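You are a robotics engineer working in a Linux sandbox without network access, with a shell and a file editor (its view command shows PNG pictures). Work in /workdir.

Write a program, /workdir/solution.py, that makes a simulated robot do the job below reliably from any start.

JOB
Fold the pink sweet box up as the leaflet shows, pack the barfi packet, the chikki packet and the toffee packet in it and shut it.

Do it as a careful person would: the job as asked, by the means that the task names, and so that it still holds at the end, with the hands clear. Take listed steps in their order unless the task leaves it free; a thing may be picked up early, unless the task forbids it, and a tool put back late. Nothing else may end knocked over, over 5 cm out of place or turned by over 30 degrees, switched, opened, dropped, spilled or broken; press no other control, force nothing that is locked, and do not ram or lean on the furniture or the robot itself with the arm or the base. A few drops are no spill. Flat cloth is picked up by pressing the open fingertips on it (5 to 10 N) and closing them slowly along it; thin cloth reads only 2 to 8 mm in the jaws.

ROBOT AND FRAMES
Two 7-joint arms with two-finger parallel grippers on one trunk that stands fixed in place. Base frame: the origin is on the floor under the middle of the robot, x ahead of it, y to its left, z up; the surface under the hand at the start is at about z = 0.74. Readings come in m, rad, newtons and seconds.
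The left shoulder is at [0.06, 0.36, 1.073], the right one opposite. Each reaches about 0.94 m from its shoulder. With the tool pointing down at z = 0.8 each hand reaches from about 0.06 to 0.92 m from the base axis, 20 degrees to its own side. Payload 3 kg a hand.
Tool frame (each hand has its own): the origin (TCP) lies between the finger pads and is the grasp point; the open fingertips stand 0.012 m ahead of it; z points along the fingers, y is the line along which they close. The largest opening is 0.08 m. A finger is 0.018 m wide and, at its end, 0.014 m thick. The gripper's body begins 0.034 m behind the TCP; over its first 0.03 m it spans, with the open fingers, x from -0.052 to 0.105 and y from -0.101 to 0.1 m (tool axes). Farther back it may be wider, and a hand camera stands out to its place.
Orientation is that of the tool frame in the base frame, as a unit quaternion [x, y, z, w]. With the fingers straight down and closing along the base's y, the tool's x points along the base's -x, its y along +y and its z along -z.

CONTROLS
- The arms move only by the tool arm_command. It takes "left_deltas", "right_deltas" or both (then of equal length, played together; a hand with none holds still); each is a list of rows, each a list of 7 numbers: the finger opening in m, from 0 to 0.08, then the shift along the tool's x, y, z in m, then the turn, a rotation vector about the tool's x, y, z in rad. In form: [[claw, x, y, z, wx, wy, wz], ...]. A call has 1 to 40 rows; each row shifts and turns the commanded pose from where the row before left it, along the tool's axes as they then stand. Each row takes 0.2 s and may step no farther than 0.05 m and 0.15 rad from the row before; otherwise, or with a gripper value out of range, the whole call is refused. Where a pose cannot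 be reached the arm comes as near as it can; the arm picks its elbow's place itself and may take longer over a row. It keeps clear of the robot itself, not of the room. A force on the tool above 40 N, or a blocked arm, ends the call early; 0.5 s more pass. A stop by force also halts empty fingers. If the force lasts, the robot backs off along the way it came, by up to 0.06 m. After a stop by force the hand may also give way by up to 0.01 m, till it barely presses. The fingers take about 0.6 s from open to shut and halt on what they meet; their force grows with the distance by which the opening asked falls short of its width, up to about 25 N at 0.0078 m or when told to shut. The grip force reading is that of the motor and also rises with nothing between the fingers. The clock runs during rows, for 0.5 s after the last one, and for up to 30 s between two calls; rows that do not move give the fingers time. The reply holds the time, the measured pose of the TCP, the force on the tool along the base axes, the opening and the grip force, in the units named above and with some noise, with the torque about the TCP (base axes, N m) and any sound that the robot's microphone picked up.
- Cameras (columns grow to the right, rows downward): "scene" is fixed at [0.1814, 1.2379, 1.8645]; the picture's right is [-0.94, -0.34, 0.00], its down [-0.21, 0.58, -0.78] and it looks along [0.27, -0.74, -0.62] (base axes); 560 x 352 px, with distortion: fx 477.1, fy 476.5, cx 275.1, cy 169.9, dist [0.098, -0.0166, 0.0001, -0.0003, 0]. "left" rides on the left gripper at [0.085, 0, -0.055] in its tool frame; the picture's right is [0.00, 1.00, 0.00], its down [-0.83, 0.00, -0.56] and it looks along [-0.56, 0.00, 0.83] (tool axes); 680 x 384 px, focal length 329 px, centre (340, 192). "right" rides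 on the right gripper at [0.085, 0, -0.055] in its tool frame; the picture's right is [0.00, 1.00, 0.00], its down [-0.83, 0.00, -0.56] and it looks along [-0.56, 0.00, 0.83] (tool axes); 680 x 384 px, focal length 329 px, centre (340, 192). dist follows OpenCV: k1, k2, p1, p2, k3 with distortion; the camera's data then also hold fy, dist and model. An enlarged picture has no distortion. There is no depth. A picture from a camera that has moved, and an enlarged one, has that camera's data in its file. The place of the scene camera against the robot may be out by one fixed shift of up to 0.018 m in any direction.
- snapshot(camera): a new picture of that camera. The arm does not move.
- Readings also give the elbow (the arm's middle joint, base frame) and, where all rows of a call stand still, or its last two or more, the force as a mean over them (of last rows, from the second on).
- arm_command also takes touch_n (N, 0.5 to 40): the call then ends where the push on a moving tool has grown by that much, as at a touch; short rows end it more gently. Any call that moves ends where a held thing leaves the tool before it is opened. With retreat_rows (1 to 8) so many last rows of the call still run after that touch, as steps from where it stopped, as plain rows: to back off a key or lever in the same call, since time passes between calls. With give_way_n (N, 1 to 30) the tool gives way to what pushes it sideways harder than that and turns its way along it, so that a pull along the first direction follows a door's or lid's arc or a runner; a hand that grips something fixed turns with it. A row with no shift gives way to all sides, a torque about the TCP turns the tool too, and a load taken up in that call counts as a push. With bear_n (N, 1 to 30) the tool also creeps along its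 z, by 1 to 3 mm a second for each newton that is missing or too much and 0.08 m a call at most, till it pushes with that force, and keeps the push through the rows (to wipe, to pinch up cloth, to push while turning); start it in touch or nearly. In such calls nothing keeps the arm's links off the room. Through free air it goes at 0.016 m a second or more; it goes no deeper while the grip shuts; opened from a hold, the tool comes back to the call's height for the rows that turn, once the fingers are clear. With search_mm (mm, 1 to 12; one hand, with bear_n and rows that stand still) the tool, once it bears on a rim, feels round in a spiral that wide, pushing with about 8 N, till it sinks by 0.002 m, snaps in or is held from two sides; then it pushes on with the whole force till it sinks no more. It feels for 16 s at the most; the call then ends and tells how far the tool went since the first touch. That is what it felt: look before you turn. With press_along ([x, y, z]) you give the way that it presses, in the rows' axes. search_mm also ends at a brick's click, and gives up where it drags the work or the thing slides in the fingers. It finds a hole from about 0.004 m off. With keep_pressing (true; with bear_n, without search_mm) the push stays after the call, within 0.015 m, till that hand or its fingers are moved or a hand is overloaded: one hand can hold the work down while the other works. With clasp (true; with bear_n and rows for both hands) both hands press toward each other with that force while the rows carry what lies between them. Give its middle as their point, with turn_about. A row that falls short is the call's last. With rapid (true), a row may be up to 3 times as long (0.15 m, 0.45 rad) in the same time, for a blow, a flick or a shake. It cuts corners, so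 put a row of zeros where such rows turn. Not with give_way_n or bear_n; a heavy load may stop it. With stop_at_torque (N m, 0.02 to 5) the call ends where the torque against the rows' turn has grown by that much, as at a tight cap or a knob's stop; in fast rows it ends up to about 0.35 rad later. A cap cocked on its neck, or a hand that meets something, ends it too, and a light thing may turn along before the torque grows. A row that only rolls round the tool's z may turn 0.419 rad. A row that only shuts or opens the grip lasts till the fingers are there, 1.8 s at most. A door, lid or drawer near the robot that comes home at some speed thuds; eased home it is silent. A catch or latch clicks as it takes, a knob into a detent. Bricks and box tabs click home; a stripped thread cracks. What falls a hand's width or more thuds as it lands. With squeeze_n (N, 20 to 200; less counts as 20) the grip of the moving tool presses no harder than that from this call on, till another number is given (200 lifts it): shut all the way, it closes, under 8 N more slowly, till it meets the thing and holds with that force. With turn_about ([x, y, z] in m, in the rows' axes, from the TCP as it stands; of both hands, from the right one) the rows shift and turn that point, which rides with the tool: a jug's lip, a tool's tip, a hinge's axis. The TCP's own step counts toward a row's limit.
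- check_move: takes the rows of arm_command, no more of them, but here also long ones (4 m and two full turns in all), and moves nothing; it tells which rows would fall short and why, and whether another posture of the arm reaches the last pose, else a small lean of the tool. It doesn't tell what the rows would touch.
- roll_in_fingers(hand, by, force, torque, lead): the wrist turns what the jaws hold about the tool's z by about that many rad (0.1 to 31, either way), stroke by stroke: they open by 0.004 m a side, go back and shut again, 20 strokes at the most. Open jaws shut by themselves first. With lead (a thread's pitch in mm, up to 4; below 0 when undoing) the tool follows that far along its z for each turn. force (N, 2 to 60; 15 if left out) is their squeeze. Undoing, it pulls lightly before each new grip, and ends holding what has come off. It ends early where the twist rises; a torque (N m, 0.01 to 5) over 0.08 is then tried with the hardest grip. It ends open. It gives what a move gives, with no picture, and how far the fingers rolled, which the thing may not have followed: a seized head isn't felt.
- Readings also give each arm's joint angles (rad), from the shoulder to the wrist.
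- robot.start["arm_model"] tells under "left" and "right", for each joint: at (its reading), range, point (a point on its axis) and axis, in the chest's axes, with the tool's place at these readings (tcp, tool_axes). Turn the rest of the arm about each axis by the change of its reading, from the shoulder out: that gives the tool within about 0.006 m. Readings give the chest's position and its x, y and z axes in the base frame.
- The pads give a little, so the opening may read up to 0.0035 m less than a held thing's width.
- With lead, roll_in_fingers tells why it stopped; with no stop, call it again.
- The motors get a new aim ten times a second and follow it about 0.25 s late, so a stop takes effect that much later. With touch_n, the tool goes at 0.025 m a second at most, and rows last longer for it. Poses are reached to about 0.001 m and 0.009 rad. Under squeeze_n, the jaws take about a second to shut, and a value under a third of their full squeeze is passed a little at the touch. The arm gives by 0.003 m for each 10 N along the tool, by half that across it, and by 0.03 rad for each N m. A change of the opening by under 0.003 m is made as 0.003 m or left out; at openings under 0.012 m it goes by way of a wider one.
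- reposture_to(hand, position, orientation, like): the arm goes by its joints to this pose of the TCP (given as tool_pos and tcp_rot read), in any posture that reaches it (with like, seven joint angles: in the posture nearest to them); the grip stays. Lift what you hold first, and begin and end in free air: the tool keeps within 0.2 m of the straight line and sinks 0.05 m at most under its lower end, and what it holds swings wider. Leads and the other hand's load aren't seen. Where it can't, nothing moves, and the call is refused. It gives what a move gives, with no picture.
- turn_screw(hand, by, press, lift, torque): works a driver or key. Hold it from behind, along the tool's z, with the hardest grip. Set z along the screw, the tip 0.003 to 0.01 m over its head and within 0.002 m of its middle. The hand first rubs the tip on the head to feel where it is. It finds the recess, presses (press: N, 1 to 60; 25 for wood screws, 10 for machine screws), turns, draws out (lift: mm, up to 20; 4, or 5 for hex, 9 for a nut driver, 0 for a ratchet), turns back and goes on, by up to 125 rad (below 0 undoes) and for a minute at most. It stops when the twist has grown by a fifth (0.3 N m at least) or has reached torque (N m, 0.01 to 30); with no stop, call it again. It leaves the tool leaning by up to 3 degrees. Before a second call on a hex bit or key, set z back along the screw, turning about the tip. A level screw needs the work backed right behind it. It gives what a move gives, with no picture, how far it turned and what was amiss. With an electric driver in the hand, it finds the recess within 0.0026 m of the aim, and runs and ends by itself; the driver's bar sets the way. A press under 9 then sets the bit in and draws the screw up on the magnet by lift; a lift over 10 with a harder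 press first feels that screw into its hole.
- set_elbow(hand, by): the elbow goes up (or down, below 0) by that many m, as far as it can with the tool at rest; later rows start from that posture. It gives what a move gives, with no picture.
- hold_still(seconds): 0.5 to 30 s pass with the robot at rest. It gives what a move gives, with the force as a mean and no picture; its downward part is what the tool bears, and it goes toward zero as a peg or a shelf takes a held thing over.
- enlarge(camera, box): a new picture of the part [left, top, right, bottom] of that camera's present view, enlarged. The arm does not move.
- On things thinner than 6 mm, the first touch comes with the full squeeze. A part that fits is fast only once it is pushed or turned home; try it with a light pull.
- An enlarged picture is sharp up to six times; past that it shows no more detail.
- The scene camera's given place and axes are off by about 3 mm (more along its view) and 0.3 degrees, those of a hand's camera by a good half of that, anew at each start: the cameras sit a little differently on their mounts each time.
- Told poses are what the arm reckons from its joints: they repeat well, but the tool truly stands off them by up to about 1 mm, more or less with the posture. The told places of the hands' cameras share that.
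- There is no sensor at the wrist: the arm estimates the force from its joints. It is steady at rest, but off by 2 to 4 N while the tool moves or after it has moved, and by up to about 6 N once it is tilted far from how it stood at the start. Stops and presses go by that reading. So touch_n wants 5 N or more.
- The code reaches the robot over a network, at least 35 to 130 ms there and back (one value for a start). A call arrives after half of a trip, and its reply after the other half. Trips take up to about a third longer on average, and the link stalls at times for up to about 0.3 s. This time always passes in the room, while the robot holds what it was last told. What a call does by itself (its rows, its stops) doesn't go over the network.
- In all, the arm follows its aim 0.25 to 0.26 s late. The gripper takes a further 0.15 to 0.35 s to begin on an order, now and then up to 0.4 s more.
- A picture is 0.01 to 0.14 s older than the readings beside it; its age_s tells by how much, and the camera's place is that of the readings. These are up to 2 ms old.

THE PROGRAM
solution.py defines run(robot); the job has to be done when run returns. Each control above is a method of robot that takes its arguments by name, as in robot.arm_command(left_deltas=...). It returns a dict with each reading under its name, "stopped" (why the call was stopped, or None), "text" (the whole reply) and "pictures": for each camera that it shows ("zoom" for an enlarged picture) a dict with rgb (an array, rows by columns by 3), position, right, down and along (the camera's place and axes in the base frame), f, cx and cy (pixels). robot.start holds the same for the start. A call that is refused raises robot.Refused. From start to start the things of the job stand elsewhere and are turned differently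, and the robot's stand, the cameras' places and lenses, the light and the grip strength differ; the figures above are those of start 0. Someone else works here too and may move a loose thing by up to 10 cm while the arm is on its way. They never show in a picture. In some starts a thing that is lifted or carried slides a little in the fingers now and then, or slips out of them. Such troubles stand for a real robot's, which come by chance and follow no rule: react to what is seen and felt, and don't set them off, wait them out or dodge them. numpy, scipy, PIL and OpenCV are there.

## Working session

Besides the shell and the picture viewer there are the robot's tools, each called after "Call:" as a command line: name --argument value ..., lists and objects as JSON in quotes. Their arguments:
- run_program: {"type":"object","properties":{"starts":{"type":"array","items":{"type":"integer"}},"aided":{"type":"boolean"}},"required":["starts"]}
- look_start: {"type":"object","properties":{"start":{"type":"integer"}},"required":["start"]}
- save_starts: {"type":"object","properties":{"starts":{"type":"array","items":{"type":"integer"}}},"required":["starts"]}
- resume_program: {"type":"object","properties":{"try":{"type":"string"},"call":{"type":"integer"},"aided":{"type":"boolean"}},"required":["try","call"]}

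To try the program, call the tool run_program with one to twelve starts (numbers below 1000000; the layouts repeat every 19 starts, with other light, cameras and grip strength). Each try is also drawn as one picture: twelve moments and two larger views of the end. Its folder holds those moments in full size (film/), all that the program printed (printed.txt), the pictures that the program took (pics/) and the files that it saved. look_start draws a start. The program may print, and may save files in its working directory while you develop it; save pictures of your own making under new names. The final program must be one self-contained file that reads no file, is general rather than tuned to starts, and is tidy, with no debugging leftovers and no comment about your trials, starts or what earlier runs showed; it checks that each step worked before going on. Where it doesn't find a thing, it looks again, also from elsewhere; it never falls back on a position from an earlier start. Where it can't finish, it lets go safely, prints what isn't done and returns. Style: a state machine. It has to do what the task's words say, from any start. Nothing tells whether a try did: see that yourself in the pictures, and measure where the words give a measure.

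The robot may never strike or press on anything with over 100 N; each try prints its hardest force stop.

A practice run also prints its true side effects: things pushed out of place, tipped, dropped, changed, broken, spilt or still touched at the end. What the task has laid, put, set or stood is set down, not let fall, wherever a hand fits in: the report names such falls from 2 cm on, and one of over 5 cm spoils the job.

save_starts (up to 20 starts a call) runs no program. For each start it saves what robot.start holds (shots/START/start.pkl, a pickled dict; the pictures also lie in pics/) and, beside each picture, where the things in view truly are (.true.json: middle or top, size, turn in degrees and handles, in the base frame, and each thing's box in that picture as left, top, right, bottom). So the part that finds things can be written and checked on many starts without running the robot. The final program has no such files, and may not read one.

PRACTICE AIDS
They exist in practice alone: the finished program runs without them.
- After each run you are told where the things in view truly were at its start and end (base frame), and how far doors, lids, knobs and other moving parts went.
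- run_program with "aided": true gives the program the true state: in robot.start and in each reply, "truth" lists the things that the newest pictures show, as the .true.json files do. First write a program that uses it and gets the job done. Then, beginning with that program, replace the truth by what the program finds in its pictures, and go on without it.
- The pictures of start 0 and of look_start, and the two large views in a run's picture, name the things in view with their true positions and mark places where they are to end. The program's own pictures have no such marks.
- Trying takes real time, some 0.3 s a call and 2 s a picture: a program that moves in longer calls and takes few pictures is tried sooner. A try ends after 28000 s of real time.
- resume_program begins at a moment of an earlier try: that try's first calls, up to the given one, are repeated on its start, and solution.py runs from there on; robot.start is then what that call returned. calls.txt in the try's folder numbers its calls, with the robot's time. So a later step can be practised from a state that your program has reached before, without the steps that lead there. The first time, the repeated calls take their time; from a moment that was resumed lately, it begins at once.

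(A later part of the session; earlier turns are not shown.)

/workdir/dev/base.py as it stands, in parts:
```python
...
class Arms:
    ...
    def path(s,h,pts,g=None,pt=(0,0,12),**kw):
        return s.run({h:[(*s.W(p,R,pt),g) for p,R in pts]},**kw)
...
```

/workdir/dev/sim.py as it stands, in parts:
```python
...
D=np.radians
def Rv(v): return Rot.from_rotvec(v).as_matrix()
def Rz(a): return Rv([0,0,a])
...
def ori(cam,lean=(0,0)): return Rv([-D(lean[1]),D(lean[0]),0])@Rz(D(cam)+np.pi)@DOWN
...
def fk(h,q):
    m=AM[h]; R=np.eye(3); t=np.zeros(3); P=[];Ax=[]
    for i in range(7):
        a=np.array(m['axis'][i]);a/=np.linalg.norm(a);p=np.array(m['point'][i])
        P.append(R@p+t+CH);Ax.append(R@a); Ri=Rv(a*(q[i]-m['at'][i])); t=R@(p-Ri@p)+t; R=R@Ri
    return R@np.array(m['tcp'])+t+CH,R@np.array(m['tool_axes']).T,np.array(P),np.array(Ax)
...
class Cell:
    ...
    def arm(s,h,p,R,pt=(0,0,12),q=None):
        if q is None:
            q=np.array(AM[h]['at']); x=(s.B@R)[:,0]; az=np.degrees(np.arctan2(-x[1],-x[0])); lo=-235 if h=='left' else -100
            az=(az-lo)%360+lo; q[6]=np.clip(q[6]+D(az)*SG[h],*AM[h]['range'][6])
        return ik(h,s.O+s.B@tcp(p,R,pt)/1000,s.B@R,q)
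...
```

View /workdir/pics/m.png

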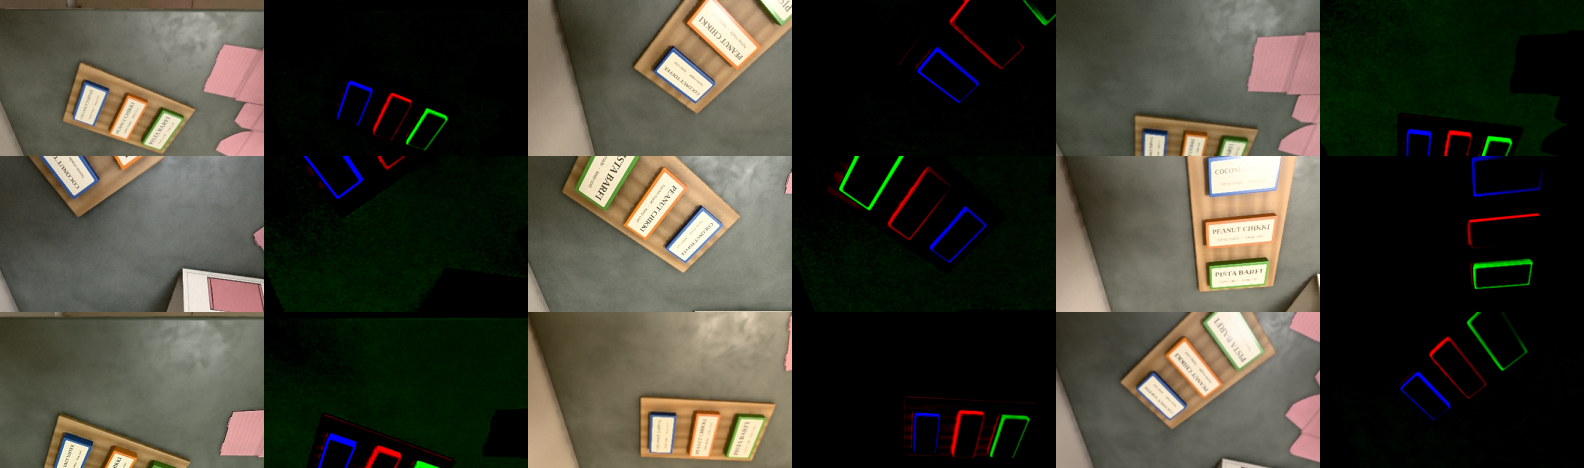

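```bash
cd /workdir; sed -E 's/ (l|r)(o|t|i|fe|be)=[-0-9.]+//g' runs/026_start0/log.txt | cut -c1-170 | head -24; diff <(sed -n '/^def raise_back/,/^def overfold/p' runs/025_start0/solution.py) <(sed -n '/^def raise_back/,/^def overfold/p' dev/prim.py); for r in 029 030 031; do sed -E 's/ (T|L|rw|lw)=[-0-9.]+//g; s/ e\[[^]]*\]//; s/ E\[[^]]*\]//' runs/${r}_start0/log.txt | cut -c1-200 | grep -v 'ear[369]0' | head -32; done
```

```text
 grip t=52.8 r [-54.9 -61.7  46.4] F[1.5 0.6 0.9] g3.0 e[0 0 0] F=90.3 box[ 0 -1  1] -11 0
inclined t=60.9 l [255.1 109.7  21.8] F[0.2 0.9 0.8] g80.0 e[0 0 0] B=1.8 F=87.5 L=1.8 box[ 35  -1 157] 0 34
[257.   0.  18.]
under t=62.7 l [247.8  76.6  21.8] F[-0.9  1.9 -1.1] g80.0 e[0 0 0] B=1.8 F=87.6 L=2.0 T=0.9 box[ 36  -2 156] -1 34
down t=67.6 r [-54.8 -61.5  47. ] F[-0.1  1.   1.4] g3.0 e[0 0 0] B=2.4 F=99.7 L=2.0 T=0.9 box[-1 -1 11] 0 10
[254.  -1.  70.]
  >> stopped in row 4 (right hand): the force on the tool changed by as much as was asked; the commanded pose now lies on the row's line, as far along as the tool got
hold t=78.9 r [-24.  -69.6   4.5] F[ 0.4 -1.3 17.7] g0.0 e[0 0 0] B=12.6 F=82.5 L=8.9 T=1.5 box[ 2 -3  2] 0 0
up t=82.7 l [ 27.7  75.9 200.4] F[ 0.6  1.7 -0.3] g79.8 e[0 0 0] B=93.4 F=82.5 L=8.8 T=1.8 box[ 1 -3  1] 0 0
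dwell t=87.2 l [ 27.8  75.7 200.3] F[ 0.6  2.  -0.5] g79.8 e[0 0 0] B=93.5 F=82.5 L=8.6 T=1.8 box[ 1 -3  1] 0 0
back t=89.9 l [190.1  76.1 149.3] F[-0.3  1.3 -1.5] g80.0 e[0 0 0] B=47.1 F=82.5 L=1.0 T=1.4 box[ 1 -3  1] 0 0
off t=92.8 l [131.4 228.7 269.9] F[ 1.1  1.4 -0.7] g80.0 e[0 0 0] B=46.1 F=82.5 L=0.9 T=1.4 box[ 1 -3  1] 0 0
  >> stopped in row 4 (right hand): the force on the tool changed by as much as was asked; the commanded pose now lies on the row's line, as far along as the tool got
hold t=102.8 r [   1.6 -199.5    3.1] F[-0.9 -1.9 24.8] g80.0 e[0 0 0] B=45.6 F=82.5 L=0.7 T=1.4 box[ 0 -3  2] 0 0
behind t=106.6 l [255.9  15.7 126.3] F[0.  0.7 1.5] g0.0 e[0 0 0] B=45.6 F=82.5 L=0.7 T=1.4 box[ 0 -3  2] 0 0
over t=111.6 l [-56.   14.7 188.5] F[2.7 0.1 0.8] g0.0 e[0 0 0] B=116.1 F=82.5 L=6.6 T=1.4 box[ 0 -3  2] 0 0
slid t=114.7 l [18.4 15.6 46. ] F[2.  0.3 4.3] g0.0 e[0 0 0] B=129.9 F=82.5 L=0.6 T=0.8 box[ 0 -3  2] 0 0
press135 t=115.6 l [15.2 15.5 43.1] F[4.3 0.7 3.6] g0.0 e[0 0 0] B=134.3 F=82.5 L=0.6 T=0.8 box[ 0 -3  2] 0 0
press140 t=116.6 l [12.8 15.4 41. ] F[ 4.4 -0.1  5.4] g0.0 e[0 0 0] B=137.3 F=82.5 L=0.6 T=0.8 box[ 0 -3  2] 0 0
press144 t=117.6 l [11.2 15.7 38.9] F[6.  2.2 9. ] g0.0 e[0 0 0] B=139.8 F=82.5 L=0.6 T=0.8 box[ 0 -3  1] 0 0
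dwell t=125.1 l [10.  15.7 37.9] F[3.6 2.2 7.4] g0.0 e[1 0 0] B=141.4 F=82.5 L=0.6 T=0.8 box[ 0 -3  1] 0 0
back t=130.2 l [120.1  14.5 207.3] F[-0.4  1.   1.3] g0.0 e[0 0 0] B=81.8 F=82.5 L=1.4 T=0.8 box[-1 -3  2] 0 0
off t=131.3 l [130.4  15.  268. ] F[-0.7  1.  -0.5] g0.0 e[0 0 0] B=81.8 F=82.5 L=1.4 T=0.8 box[-1 -3  2] 0 0
19,21c19,21
<     RH=ori(180,(8,-15))
<     A.go('right',(-20,-70,110),RH,0.0)
<     hold(A,'right',(-20,-70,6),RH,20,g=0.0,top=30)
---
>     RH=ori(180,(2,-15))
>     A.go('right',(-26,-70,110),RH,0.0)
>     hold(A,'right',(-26,-70,6),RH,20,g=0.0,top=30)
24c24
<     A.path('left',[arcp(a) for a in range(25,106,10)],pt=pt,step=0.025); A.show('up','left',pt)
---
>     A.path('left',[arcp(a) for a in range(28,99,10)],pt=pt,step=0.025); A.show('up','left',pt)
26,27c26,27
<     A.path('left',[arcp(a) for a in range(95,51,-10)],pt=pt,step=0.025); A.show('back','left',pt)
<     p,R=arcp(50); A.path('left',[(np.add(p,(0,90,10)),R),((130,230,270),ori(180,(0,20)))],pt=pt); A.show('off','left',pt)
---
>     A.path('left',[arcp(a) for a in range(88,41,-10)],pt=pt,step=0.025); A.show('back','left',pt)
>     p,R=arcp(43); A.path('left',[(np.add(p,(0,90,10)),R),((130,230,270),ori(180,(0,20)))],pt=pt); A.show('off','left',pt)
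 astride t=148.2 l [ 52.4 127.6  41.6] F[-0.5  1.9 -0.8] g44.0 F=89.1 lbe=-5.5 lfe=-1.0 rbe=-7.4 rfe=-1.0 box[ 2 -3  2] -1 0
 ear148 t=156.8 l [33.4 46.4 40.6] F[-0.5  2.9 -0.4] g20.0 B=71.4 F=89.3 lbe=145.2 lfe=-1.0 rfe=-1.0 box[ 1 -2  1] 0 0
 dwell t=163.3 l [33.3 46.6 40.7] F[-0.3  2.8 -0.4] g20.0 B=71.2 F=89.3 lbe=144.7 lfe=-1.0 rbe=-7.4 box[ 1 -2  1] 0 0
 off t=166.4 l [-10.6  82.3 100.1] F[-0.8  0.9 -0.2] g19.8 B=71.2 F=89.3 lbe=84.7 lfe=-1.0 rbe=-7.4 box[ 1 -2  1] 0 0
 swept t=174.9 l [-48.4  81.7  35.9] F[0.4 2.  0.1] g59.7 B=71.2 F=89.2 lbe=84.7 lfe=116.0 rbe=-7.4 box[ 1 -2  1] 0 0
 shut t=177.5 l [-43.   67.1  36. ] F[ 0.4 -0.1  0. ] g23.5 B=71.2 F=89.3 lbe=84.7 lfe=146.4 rbe=-7.4 box[ 1 -2  2] 0 0
 dwell t=185.1 l [-43.   67.2  36. ] F[ 0.5 -0.3  0. ] g23.5 B=71.2 F=89.3 lbe=84.7 lfe=146.3 rbe=-7.4 box[ 1 -2  2] 0 0
 open t=188.0 l [-45.  113.1  35.9] F[-0.1  0.   1.5] g40.5 B=71.2 F=89.2 lbe=84.7 lfe=85.9 rbe=-7.4 box[ 1 -2  2] 0 0
 off t=189.4 l [-44.8 113.2  99.2] F[ 2.6 -0.6 -0.4] g40.5 B=71.2 F=89.2 lbe=84.7 lfe=85.9 rbe=-7.4 box[ 1 -2  1] 0 0
swap t=196.1 F=83.2 lbe=84.7 lfe=85.9 rbe=-7.4 rfe=-1.0 box[ 0 -3  1] 0 0
 grip t=199.4 l [-54.7  62.3  46.3] F[1.7 0.2 0.7] g3.0 B=71.0 F=89.0 lbe=84.7 lfe=85.9 rfe=-1.0 box[ 0 -1  2] 0 0
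hold t=201.1 l [-54.5  62.2  45.5] F[-0.2  0.6 12.1] g3.0 B=71.0 F=89.6 lbe=84.7 lfe=85.9 rfe=-1.0 box[ 0 -1  2] 0 0
 astride t=203.5 r [  55.6 -131.8   44.6] F[ 4.4 -6.5  3.2] g44.2 B=76.3 F=89.9 lbe=84.6 lfe=85.9 rbe=-3.8 rfe=-1.0 box[5 6 2] 5 0
 ear148 t=213.1 r [ 33.7 -45.3  41.5] F[0.2 0.9 0.6] g21.3 B=73.1 F=89.8 lbe=84.6 lfe=85.8 rbe=-0.6 rfe=-1.0 box[0 1 2] 1 0
 dwell t=219.7 r [ 33.7 -45.5  41.5] F[0.1 0.8 0.6] g21.3 B=73.1 F=89.7 lbe=84.6 lfe=85.8 rbe=-0.6 box[0 1 2] 1 0
 off t=222.7 r [-10.5 -81.7 101.9] F[ 1.7  1.  -0.7] g21.3 B=73.1 F=89.7 lbe=84.6 lfe=85.8 rbe=-0.6 box[0 1 2] 1 0
 swept t=231.2 r [-49.  -81.2  36.7] F[ 1.3 -1.3  1.4] g60.5 B=73.1 F=89.6 lbe=84.6 lfe=85.8 rbe=-0.6 box[1 1 2] 1 0
 shut t=233.8 r [-43.2 -66.8  36.6] F[-1.2 -1.4  0.4] g24.0 B=73.1 F=89.8 lbe=84.5 lfe=85.8 rbe=-0.6 box[0 1 2] 0 0
 dwell t=241.3 r [-43.  -66.8  36.6] F[-1.2 -0.4  0.3] g24.0 B=73.1 F=89.8 lbe=84.5 lfe=85.8 rbe=-0.6 box[0 1 2] 1 0
 open t=244.2 r [ -44.8 -111.7   36.9] F[1.1 3.2 2. ] g40.0 B=73.1 F=89.6 lbe=84.5 lfe=85.8 rbe=-0.6 box[0 1 1] 0 0
 off t=245.6 r [ -45.3 -112.6   98.7] F[1.6 0.5 2. ] g40.0 B=73.1 F=89.6 lbe=84.5 lfe=85.8 rbe=-0.6 box[0 1 2] 0 0
 pulled t=250.0 r [  42.7 -122.   126.6] F[ 2.7 -0.2  0.2] g80.0 B=92.6 F=90.1 lbe=84.5 lfe=85.8 rbe=-0.6 rfe=86.7 box[0 0 2] 0 1
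 off t=252.1 r [  84.6 -174.8  131. ] F[0.5 1.7 0.8] g80.0 B=85.1 F=89.6 lbe=84.5 lfe=85.8 rbe=-0.6 box[0 0 1] 0 0
ears t=252.1 B=85.1 F=89.6 lbe=84.5 lfe=85.8 rbe=-0.6 box[0 0 2] 0 0
 in t=260.2 r [   0.9 -227.3    2.8] F[ 0.6 -2.3  2.7] g64.5 B=84.8 F=89.6 lbe=84.5 lfe=85.8 box[0 0 2] 0 0
 up t=264.2 r [   0.5 -145.5   58.8] F[-0.1  0.7  1.2] g65.0 B=84.8 F=89.6 lbe=84.5 lfe=85.8 rbe=-0.6 rfe=86.7 box[0 0 1] 0 0
 rel t=265.9 r [   0.  -175.    63.6] F[-0.1  1.4  2.2] g65.0 B=84.8 F=89.6 lbe=84.5 lfe=85.8 rbe=-0.6 rfe=86.7 box[0 0 2] 0 0
 up t=271.0 r [   0.8 -230.9   30. ] F[ 0.2  2.2 -0.8] g65.0 B=84.8 F=89.6 lbe=84.5 lfe=85.8 box[0 0 2] 0 0
 roll t=276.4 r [  -3.3 -130.8   76. ] F[1.2 0.  0.3] g65.0 B=84.7 F=89.6 lbe=84.5 lfe=85.8 rbe=-0.6 rfe=86.7 box[0 0 2] 0 0
 roll t=278.5 r [ -2.6 -74.2  70.1] F[ 1.9 -0.9 -2.1] g65.0 B=84.7 F=89.5 lbe=84.5 lfe=85.8 rbe=-0.6 rfe=86.7 box[0 0 2] 0 0
 roll t=282.0 r [ -3.2 -83.2  38.6] F[0.8 1.6 1.6] g28.0 B=84.7 F=89.5 lbe=84.5 lfe=85.8 rbe=-0.6 rfe=86.7 box[0 0 2] 0 0
 low t=283.4 r [ -3.1 -80.2  28. ] F[ 0.8 -0.1  2.4] g31.0 B=84.7 F=89.5 lbe=84.5 lfe=85.8 rbe=-0.6 rfe=86.7 box[0 0 2] 0 0
 astride t=203.4 r [  41.7 -129.7   42.2] F[2.8 0.5 0.4] g80.0 B=71.0 F=89.5 lbe=84.7 lfe=85.9 rbe=-7.4 rfe=-1.0 box[ 0 -1  2] 0 0
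 ear151 t=214.2 r [ 34.6 -44.2  41.3] F[-0.4 -1.2  0.8] g19.0 B=68.8 F=89.5 lbe=84.7 lfe=85.9 rbe=149.5 rfe=-1.0 box[ 0 -1  2] 0 0
 dwell t=220.7 r [ 35.  -43.8  41.3] F[ 0.  -1.   0.9] g19.0 B=67.8 F=89.5 lbe=84.7 lfe=85.9 rbe=149.3 box[ 0 -1  2] 0 0
 off t=224.0 r [-10.7 -81.7 101. ] F[ 0.1 -0.1 -0.3] g19.0 B=68.2 F=89.5 lbe=84.7 lfe=85.9 rbe=87.5 box[ 0 -1  2] 0 0
 swept t=232.6 r [-49.1 -80.1  36.1] F[ 1.2 -0.4  0. ] g60.0 B=68.2 F=89.3 lbe=84.6 lfe=85.9 rbe=87.5 box[1 0 2] 1 0
 shut t=235.2 r [-43.7 -65.7  36.6] F[ 0.4  0.3 -0.4] g23.5 B=68.3 F=89.5 lbe=84.6 lfe=85.9 rbe=87.5 box[1 0 2] 0 0
 dwell t=242.8 r [-43.7 -65.8  36.5] F[ 0.1  0.7 -0.7] g23.5 B=68.3 F=89.5 lbe=84.6 lfe=85.9 rbe=87.5 box[1 0 2] 0 0
 open t=245.7 r [ -45.3 -112.5   36.3] F[1.9 1.5 2.4] g39.5 B=68.3 F=89.4 lbe=84.6 lfe=85.9 rbe=87.5 box[ 0 -1  2] 0 0
 off t=247.8 r [ -44.3 -112.4   98.6] F[0.3 1.  1.9] g39.5 B=68.3 F=89.4 lbe=84.6 lfe=85.9 rbe=87.5 box[ 0 -1  1] 0 0
 pulled t=253.0 r [  42.4 -122.5  126.4] F[3.8 2.1 1.7] g79.8 B=92.5 F=90.2 lbe=84.6 lfe=85.9 rbe=87.5 rfe=87.3 box[ 0 -1  2] 0 1
 off t=255.0 r [  84.9 -174.2  131. ] F[0.9 0.8 0.8] g79.5 B=85.3 F=89.6 lbe=84.6 lfe=85.9 rbe=87.5 box[ 0 -1  2] 0 0
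ears t=255.0 B=85.3 F=89.6 lbe=84.6 lfe=85.9 rbe=87.5 box[ 0 -1  2] 0 0
 table t=261.4 r [  -0.3 -243.4    0.1] F[-2.8  0.2  5.9] g64.5 B=85.2 F=89.5 lbe=84.6 lfe=85.9 box[ 0 -1  2] 0 0
 level t=262.2 r [  -0.4 -243.6    1. ] F[-1.8  0.2  1.6] g64.5 B=85.2 F=89.5 lbe=84.6 lfe=85.9 box[ 0 -1  2] 0 0
 in t=264.1 r [   0.4 -238.4    0.8] F[-0.6 -6.7  2. ] g63.3 B=85.1 F=89.6 lbe=84.6 lfe=85.9 box[0 0 1] 0 0
 up t=267.9 r [  -0.1 -201.4   68.5] F[ 0.9 -2.8  0.5] g64.0 B=85.0 F=89.7 lbe=84.6 lfe=85.9 ri=18.7 ro=1.4 rt=41.4 box[0 1 2] 0 0
 rel t=269.5 r [  -1.  -230.5   73. ] F[-1.1  1.5  0.7] g64.5 B=84.9 F=89.7 lbe=84.6 lfe=85.9 rfe=87.3 ri=3.8 rt=14.9 box[0 1 2] 0 0
 lifted t=269.5 r [  -1.  -276.5   73.1] F[-1.1  1.5  0.7] g64.5 B=84.9 F=89.7 lbe=84.6 lfe=85.9 rfe=87.3 ri=3.8 rt=14.9 box[0 1 2] 0 0
 up t=274.0 r [   0.7 -231.8   29.6] F[ 0.4  0.3 -0.5] g64.5 B=84.9 F=89.6 lbe=84.6 lfe=85.9 ri=6.5 ro=2.0 rt=19.0 box[0 0 1] 0 0
 roll t=279.4 r [  -3.  -130.9   75.5] F[ 0.6 -0.7  0.5] g64.5 B=84.5 F=89.6 lbe=84.6 lfe=85.9 rbe=87.5 rfe=87.3 ri=16.8 ro=45.2 rt=69.6 box[0 0 1] 0 0
 roll t=281.6 r [ -3.3 -74.5  69.4] F[ 1.4 -0.8  0.2] g65.0 B=84.4 F=89.6 lbe=84.6 lfe=85.9 rbe=88.8 rfe=89.2 ri=11.2 ro=86.1 rt=62.6 box[0 0 1] 0 0
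 roll t=284.1 r [ -3.3 -83.5  38.6] F[-1.   2.3  3.3] g28.0 B=84.8 F=89.5 lbe=84.6 lfe=85.9 rbe=89.4 rfe=89.5 ri=60.7 ro=89.5 rt=94.7 box[0 0 1] 0 0
 low t=285.5 r [ -3.5 -80.4  28.1] F[0.2 0.8 4.5] g31.0 B=84.9 F=89.5 lbe=84.6 lfe=85.9 rbe=89.3 rfe=89.4 ri=60.9 ro=89.1 rt=94.5 box[0 0 1] 0 0
 shut t=287.5 r [ -2.7 -87.1  29.3] F[-2.3 -1.   8.1] g14.3 B=85.2 F=89.4 lbe=84.6 lfe=85.9 rbe=90.0 rfe=90.0 ri=101.0 ro=90.3 rt=71.7 box[0 0 1] 0 0
 lam4 t=289.5 r [ -3.1 -89.7  29.8] F[-1.5  3.6  0.6] g9.5 B=85.1 F=89.4 lbe=84.6 lfe=85.9 rbe=89.5 rfe=89.5 ri=111.9 ro=90.0 rt=68.1 box[ 0 -1  1] 0 0
 lam0 t=291.6 r [ -3.  -90.5  29.6] F[-3.5 -0.4  7.5] g9.2 B=85.1 F=89.4 lbe=84.6 lfe=85.9 rbe=89.5 rfe=89.5 ri=108.0 ro=90.0 rt=72.1 box[ 0 -1  1] 0 0
 open t=294.4 r [ -3.2 -88.6  29.6] F[0.1 1.  0.7] g24.3 B=85.1 F=89.4 lbe=84.6 lfe=85.9 rbe=89.5 rfe=89.5 ri=104.8 ro=89.8 rt=74.4 box[ 0 -1  1] 0 0
 off t=296.1 r [ -3.2 -88.7 110.2] F[-0.9  0.5  0.7] g24.3 B=85.1 F=89.4 lbe=84.6 lfe=85.9 rbe=89.5 rfe=89.5 ri=104.5 ro=89.8 rt=74.7 box[ 0 -1  2] 0 0
end t=296.1 B=85.1 F=89.4 lbe=84.6 lfe=85.9 rbe=89.5 rfe=89.5 ri=104.5 ro=89.8 rt=74.7 box[ 0 -1  2] 0 0
 seat74 t=299.5 r [ -2.7 -87.5  75.4] F[0.2 0.8 4.9] g0.0 B=85.1 F=89.4 lbe=84.6 lfe=85.9 rbe=89.5 rfe=89.5 ri=101.0 ro=89.7 rt=78.3 box[ 0 -1  1] 0 0
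  >> heard: click, click
 seat72 t=300.2 r [ -2.8 -87.3  74.5] F[-0.9 -0.6  8. ] g0.0 B=86.2 F=89.4 lbe=84.6 lfe=85.9 rbe=89.5 rfe=89.5 ri=97.8 ro=89.7 rt=81.6 box[ 0 -1  1] 0 0 heard:click, click
 off t=301.3 r [ -3.2 -88.2 107.5] F[0.8 1.9 0. ] g0.0 B=87.9 F=89.5 lbe=84.6 lfe=85.9 rbe=89.5 rfe=89.5 ri=97.8 ro=89.7 rt=81.6 box[ 0 -1  2] 0 0
swap t=309.7 B=87.9 F=89.7 lbe=84.6 lfe=85.9 rbe=89.5 ri=97.8 ro=89.7 rt=81.6 box[-1  0  1] 0 0
 grip t=312.8 r [-55.  -61.5  45.9] F[0.3 0.  1.8] g3.0 B=88.0 F=89.8 lbe=84.6 lfe=85.8 rbe=89.5 ri=97.8 ro=89.7 rt=81.6 box[0 0 2] 0 0
hold t=314.5 r [-55.1 -61.3  45.9] F[ 0.9  0.5 10.1] g3.0 B=88.0 F=89.9 lbe=84.6 lfe=85.8 rbe=89.5 ri=97.8 ro=89.7 rt=81.6 box[0 0 2] 0 0
 table t=320.0 l [  1.2 244.1   0.5] F[0.3 4.1 4.1] g64.5 B=88.0 F=89.9 lbe=84.6 lfe=85.8 rbe=89.5 ri=97.8 ro=89.7 rt=81.6 box[0 0 2] 0 0
 level t=320.8 l [  1.2 243.9   0.5] F[0.6 0.8 0.4] g65.0 B=88.0 F=89.9 lbe=84.6 lfe=85.8 rbe=89.5 ri=97.8 ro=89.7 rt=81.6 box[0 0 2] 0 0
 in t=322.8 l [  1.3 238.    1.1] F[ 1.5  6.5 -0.1] g63.5 B=88.0 F=89.9 lbe=84.6 lfe=85.8 rbe=89.5 ri=97.8 ro=89.7 rt=81.6 box[ 0 -1  2] 0 0
 up t=326.5 l [  0.6 204.3  68.4] F[0.7 3.4 1.8] g64.5 B=88.0 F=89.9 lbe=84.6 lfe=85.8 li=16.7 lo=3.3 lt=39.2 rbe=89.5 ri=97.8 ro=89.7 rt=81.6 box[ 0 -2  1] 0 0
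 rel t=328.1 l [  1.  232.8  73.5] F[ 2.5 -0.9 -1.3] g65.0 B=88.0 F=89.8 lbe=84.6 lfe=85.8 li=2.6 lt=14.4 rbe=89.5 ri=97.8 ro=89.7 rt=81.6 box[ 0 -2  2] 0 0
 lifted t=328.1 l [  1.  278.8  73.3] F[ 2.5 -0.9 -1.3] g65.0 B=88.0 F=89.8 lbe=84.6 lfe=85.8 li=2.6 lt=14.4 ri=97.8 ro=89.7 rt=81.6 box[ 0 -2  1] 0 0
 up t=332.5 l [  0.3 231.9  29.7] F[0.1 1.8 0.2] g64.8 B=88.0 F=89.8 lbe=84.6 lfe=85.8 li=5.3 lo=2.0 lt=19.4 ri=97.8 ro=89.7 rt=81.6 box[ 0 -2  2] 0 0
 roll t=337.8 l [ -3.8 131.7  74.5] F[ 0.6  3.4 -0.5] g65.0 B=88.0 F=89.8 lbe=84.6 lfe=85.8 li=15.4 lo=43.2 lt=72.6 ri=97.8 ro=89.7 rt=81.6 box[ 0 -1  1] 0 0
 roll t=340.0 l [-4.5 74.5 69.3] F[ 0.8  1.8 -1.4] g65.3 B=88.0 F=89.8 lbe=89.0 lfe=89.1 li=9.6 lo=85.1 lt=65.7 ri=97.8 ro=89.7 rt=81.6 box[ 0 -1  1] 0 0
 roll t=342.6 l [-3.5 83.4 38.1] F[ 1.6 -1.7  2.5] g26.0 B=88.1 F=89.8 lbe=89.4 lfe=89.4 li=59.3 lo=89.1 lt=98.2 ri=97.8 ro=89.7 rt=81.6 box[ 0 -1  1] 0 0
 low t=343.9 l [-4.3 81.4 27.9] F[-0.3  1.6  1.6] g30.5 B=88.1 F=89.8 lbe=89.4 lfe=89.4 li=59.7 lo=89.1 lt=97.9 ri=97.8 ro=89.7 rt=81.6 box[-1 -1  1] 0 0
 shut t=345.9 l [-4.5 85.5 29.2] F[-1.3  0.9  5.9] g16.8 B=88.1 F=89.7 lbe=89.8 lfe=89.8 li=93.2 lo=90.2 lt=76.4 ri=97.8 ro=89.7 rt=81.6 box[-1 -1  1] 0 0
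 lam4 t=348.0 l [-4.6 89.8 29.4] F[ 0.3 -5.  -1.6] g9.7 B=87.6 F=89.3 lbe=89.5 lfe=89.5 li=103.7 lo=89.8 lt=76.5 ri=97.8 ro=89.7 rt=81.6 box[0 0 2] 0 0
  >> heard: click, click
 lam0 t=350.0 l [-4.5 90.4 29.2] F[-1.2  1.   7.2] g9.5 B=88.9 F=89.4 lbe=89.5 lfe=89.5 li=100.1 lo=90.0 lt=80.2 ri=97.8 ro=89.7 rt=81.6 box[0 0 1] 0 0
 open t=352.8 l [-4.1 89.3 29.3] F[ 1.4  0.3 -0.5] g24.5 B=89.2 F=89.6 lbe=89.5 lfe=89.5 li=98.6 lo=89.7 lt=80.7 ri=97.8 ro=89.7 rt=81.6 box[0 0 2] 0 0
 off t=354.4 l [ -4.8  88.6 109.8] F[0.6 1.4 0.2] g24.5 B=89.2 F=89.6 lbe=89.5 lfe=89.5 li=98.6 lo=89.7 lt=80.7 ri=97.8 ro=89.7 rt=81.6 box[0 0 2] 0 0
 seat74 t=357.8 l [-2.5 88.1 75.4] F[-1.2 -0.2  2.7] g0.0 B=89.2 F=89.6 lbe=89.5 lfe=89.5 li=98.6 lo=89.7 lt=80.7 ri=97.8 ro=89.7 rt=81.6 box[0 0 1] 0 0
 seat72 t=358.6 l [-2.4 87.9 75.2] F[-2.1  1.   6.8] g0.0 B=89.3 F=89.6 lbe=89.5 lfe=89.5 li=98.6 lo=89.8 lt=80.7 ri=97.8 ro=89.7 rt=81.6 box[0 0 1] 0 0
 seat70 t=359.4 l [-2.2 87.1 74.5] F[-4.4  1.1 11.6] g0.0 B=89.3 F=89.6 lbe=89.8 lfe=89.8 li=97.4 lo=90.3 lt=82.0 ri=97.8 ro=89.7 rt=81.6 box[0 0 1] 0 0
 seat68 t=360.1 l [-2.2 87.3 74.1] F[-4.2  0.9 15.8] g0.0 B=89.3 F=89.6 lbe=89.5 lfe=89.5 li=92.1 lo=89.9 lt=87.3 ri=97.8 ro=89.7 rt=81.6 box[0 0 1] 0 0
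 seat66 t=360.9 l [-2.3 87.3 73.9] F[-5.4  1.  18.5] g0.0 B=89.3 F=89.6 lbe=89.5 lfe=89.5 li=90.9 lo=90.0 lt=89.4 ri=97.8 ro=89.7 rt=81.6 box[0 0 1] 0 0
 off t=362.0 l [ -2.5  88.1 101.7] F[-0.2  1.3  0.5] g0.0 B=89.3 F=89.6 lbe=89.5 lfe=89.5 li=90.2 lo=89.6 lt=89.2 ri=97.8 ro=89.7 rt=81.6 box[0 0 1] 0 0
```

```bash
cd /workdir; cat > dev/q1.py <<'E'
import sys; sys.path.insert(0,'dev')
from sim import *
def tilt(R,n,a): return Rv(np.cross([0,0,1],n)*D(a))@R
P={'R hold flat':('right',(135,-55,3),ori(-90,(0,-15)),'e'),'R hold wall':('right',(0,-200,3),ori(-90),'e'),'R grip':('right',(-55,-62,46),ori(-90,(0,-18)),'em'),
'R slope':('right',(10,-62,225),Rv([0,D(32),0])@ori(-90,(0,-18)),'e'),
'R grip33':('right',(-55,-33,46),ori(-90,(0,-8)),'l'),'R look':('right',(10,-200,230),ori(-90,(0,-10)),'eml'),'R fear':('right',(-45,-66,36),ori(-90),'m'),
'R bear':('right',(33,-45,41),tilt(tilt(ori(-180),[-1,0,0],3),[0,-1,0],12),'m'),'R pack':('right',(5,-40,40),ori(90,(-7,0)),'l'),'R wing':('right',(113,-130,133),ori(-90,(0,-80)),'l'),'R wing2':('right',(48,-49,133),ori(-90,(0,-80)),'l'),
'L F':('left',(-175,40,3),ori(90,(8,0)),'e'),'L hook':('left',(255,110,23),Rz(D(12))@ori(180,(0,40)),'e'),'L behind':('left',(255,15,128),ori(0),'e'),'L grip':('left',(-55,62,46),ori(90,(0,18)),'m'),'L grip25':('left',(-55,25,46),ori(90,(0,8)),'l'),
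'L look':('left',(10,200,230),ori(90,(0,10)),'eml'),'L bear0':('left',(42,170,46),ori(90,(0,42)),'m'),'L roll':('left',(0,294,1),ori(180),'m'),'L roll2':('left',(0,130,75),ori(180,(0,45)),'m'),
'L wing':('left',(113,170,133),ori(90,(0,80)),'l'),'L flap':('left',(143,38,70),ori(90,(-22,0)),'l'),'L shut':('left',(-18,30,94),ori(90,(-20,0)),'l')}
X={'e':(0.41,0.535),'m':(0.585,),'l':(0.52,0.56)}
for k,(h,p,R,st) in P.items():
    o=f'{k:12s}'
    for x in sum((X[s] for s in st),()):
        o+=f' |{x}'
        for y in (0.18,0.26):
            C=Cell(x,y,0); q,e,mg=C.arm(h,p,R); Pp=fk(h,q)[2]
            o+=f' e{e:.0f} s{np.linalg.norm(Pp[5]-Pp[1])*1000:.0f} j{mg.argmin()+1}={np.degrees(mg.min()):.0f};'
    print(o)
E
python dev/q1.py
```

```text
R hold flat  |0.41 e0 s577 j2=51; e0 s631 j2=43; |0.535 e0 s672 j2=36; e0 s719 j2=13;
R hold wall  |0.41 e0 s427 j4=39; e0 s479 j4=50; |0.535 e0 s511 j4=57; e0 s559 j2=55;
R grip       |0.41 e0 s441 j6=39; e0 s498 j6=43; |0.535 e0 s513 j6=49; e0 s569 j6=54; |0.585 e0 s548 j6=54; e0 s602 j2=51;
R slope      |0.41 e0 s550 j4=66; e0 s601 j2=67; |0.535 e0 s646 j2=60; e0 s691 j2=48;
R grip33     |0.52 e0 s545 j2=59; e0 s607 j2=51; |0.56 e0 s571 j2=56; e0 s631 j2=47;
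R look       |0.41 e0 s398 j4=34; e0 s450 j4=44; |0.535 e0 s495 j4=54; e0 s540 j4=64; |0.585 e0 s537 j4=63; e0 s579 j2=74; |0.52 e0 s483 j4=51; e0 s528 j4=61; |0.56 e0 s516 j4=58; e0 s559 j4=69;
R fear       |0.585 e0 s593 j2=54; e0 s650 j2=44;
R bear       |0.585 e0 s631 j2=47; e0 s682 j2=36;
R pack       |0.52 e0 s597 j7=10; e0 s653 j7=0; |0.56 e0 s622 j7=10; e3 s676 j7=0;
R wing       |0.52 e0 s570 j2=48; e0 s603 j2=43; |0.56 e0 s601 j2=44; e0 s631 j2=39;
R wing2      |0.52 e0 s557 j2=52; e0 s600 j2=46; |0.56 e0 s585 j2=46; e0 s625 j2=41;
L F          |0.41 e0 s238 j4=5; e0 s226 j4=2; |0.535 e0 s292 j4=14; e0 s269 j4=10;
L hook       |0.41 e0 s530 j2=58; e0 s539 j2=58; |0.535 e0 s640 j2=42; e0 s649 j2=41;
L behind     |0.41 e0 s549 j2=58; e0 s534 j2=58; |0.535 e0 s665 j2=43; e0 s652 j2=44;
L grip       |0.585 e0 s403 j4=35; e0 s398 j4=34;
L grip25     |0.52 e0 s352 j4=25; e0 s336 j4=22; |0.56 e0 s385 j4=31; e0 s370 j4=28;
L look       |0.41 e0 s300 j4=15; e0 s320 j4=19; |0.535 e0 s418 j4=38; e0 s434 j4=41; |0.585 e0 s466 j4=47; e0 s480 j4=50; |0.52 e0 s404 j4=35; e0 s420 j4=38; |0.56 e0 s442 j4=42; e0 s457 j4=46;
L bear0      |0.585 e0 s514 j2=57; e0 s536 j2=56;
L roll       |0.585 e0 s464 j4=47; e0 s486 j4=52;
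L roll2      |0.585 e0 s476 j4=49; e0 s494 j4=53;
L wing       |0.52 e0 s560 j2=52; e0 s592 j2=49; |0.56 e0 s594 j2=47; e0 s624 j2=44;
L flap       |0.52 e0 s481 j6=38; e0 s462 j6=34; |0.56 e0 s513 j6=41; e0 s497 j6=38;
L shut       |0.52 e0 s363 j4=27; e0 s347 j4=24; |0.56 e0 s390 j4=32; e0 s371 j4=28;
```

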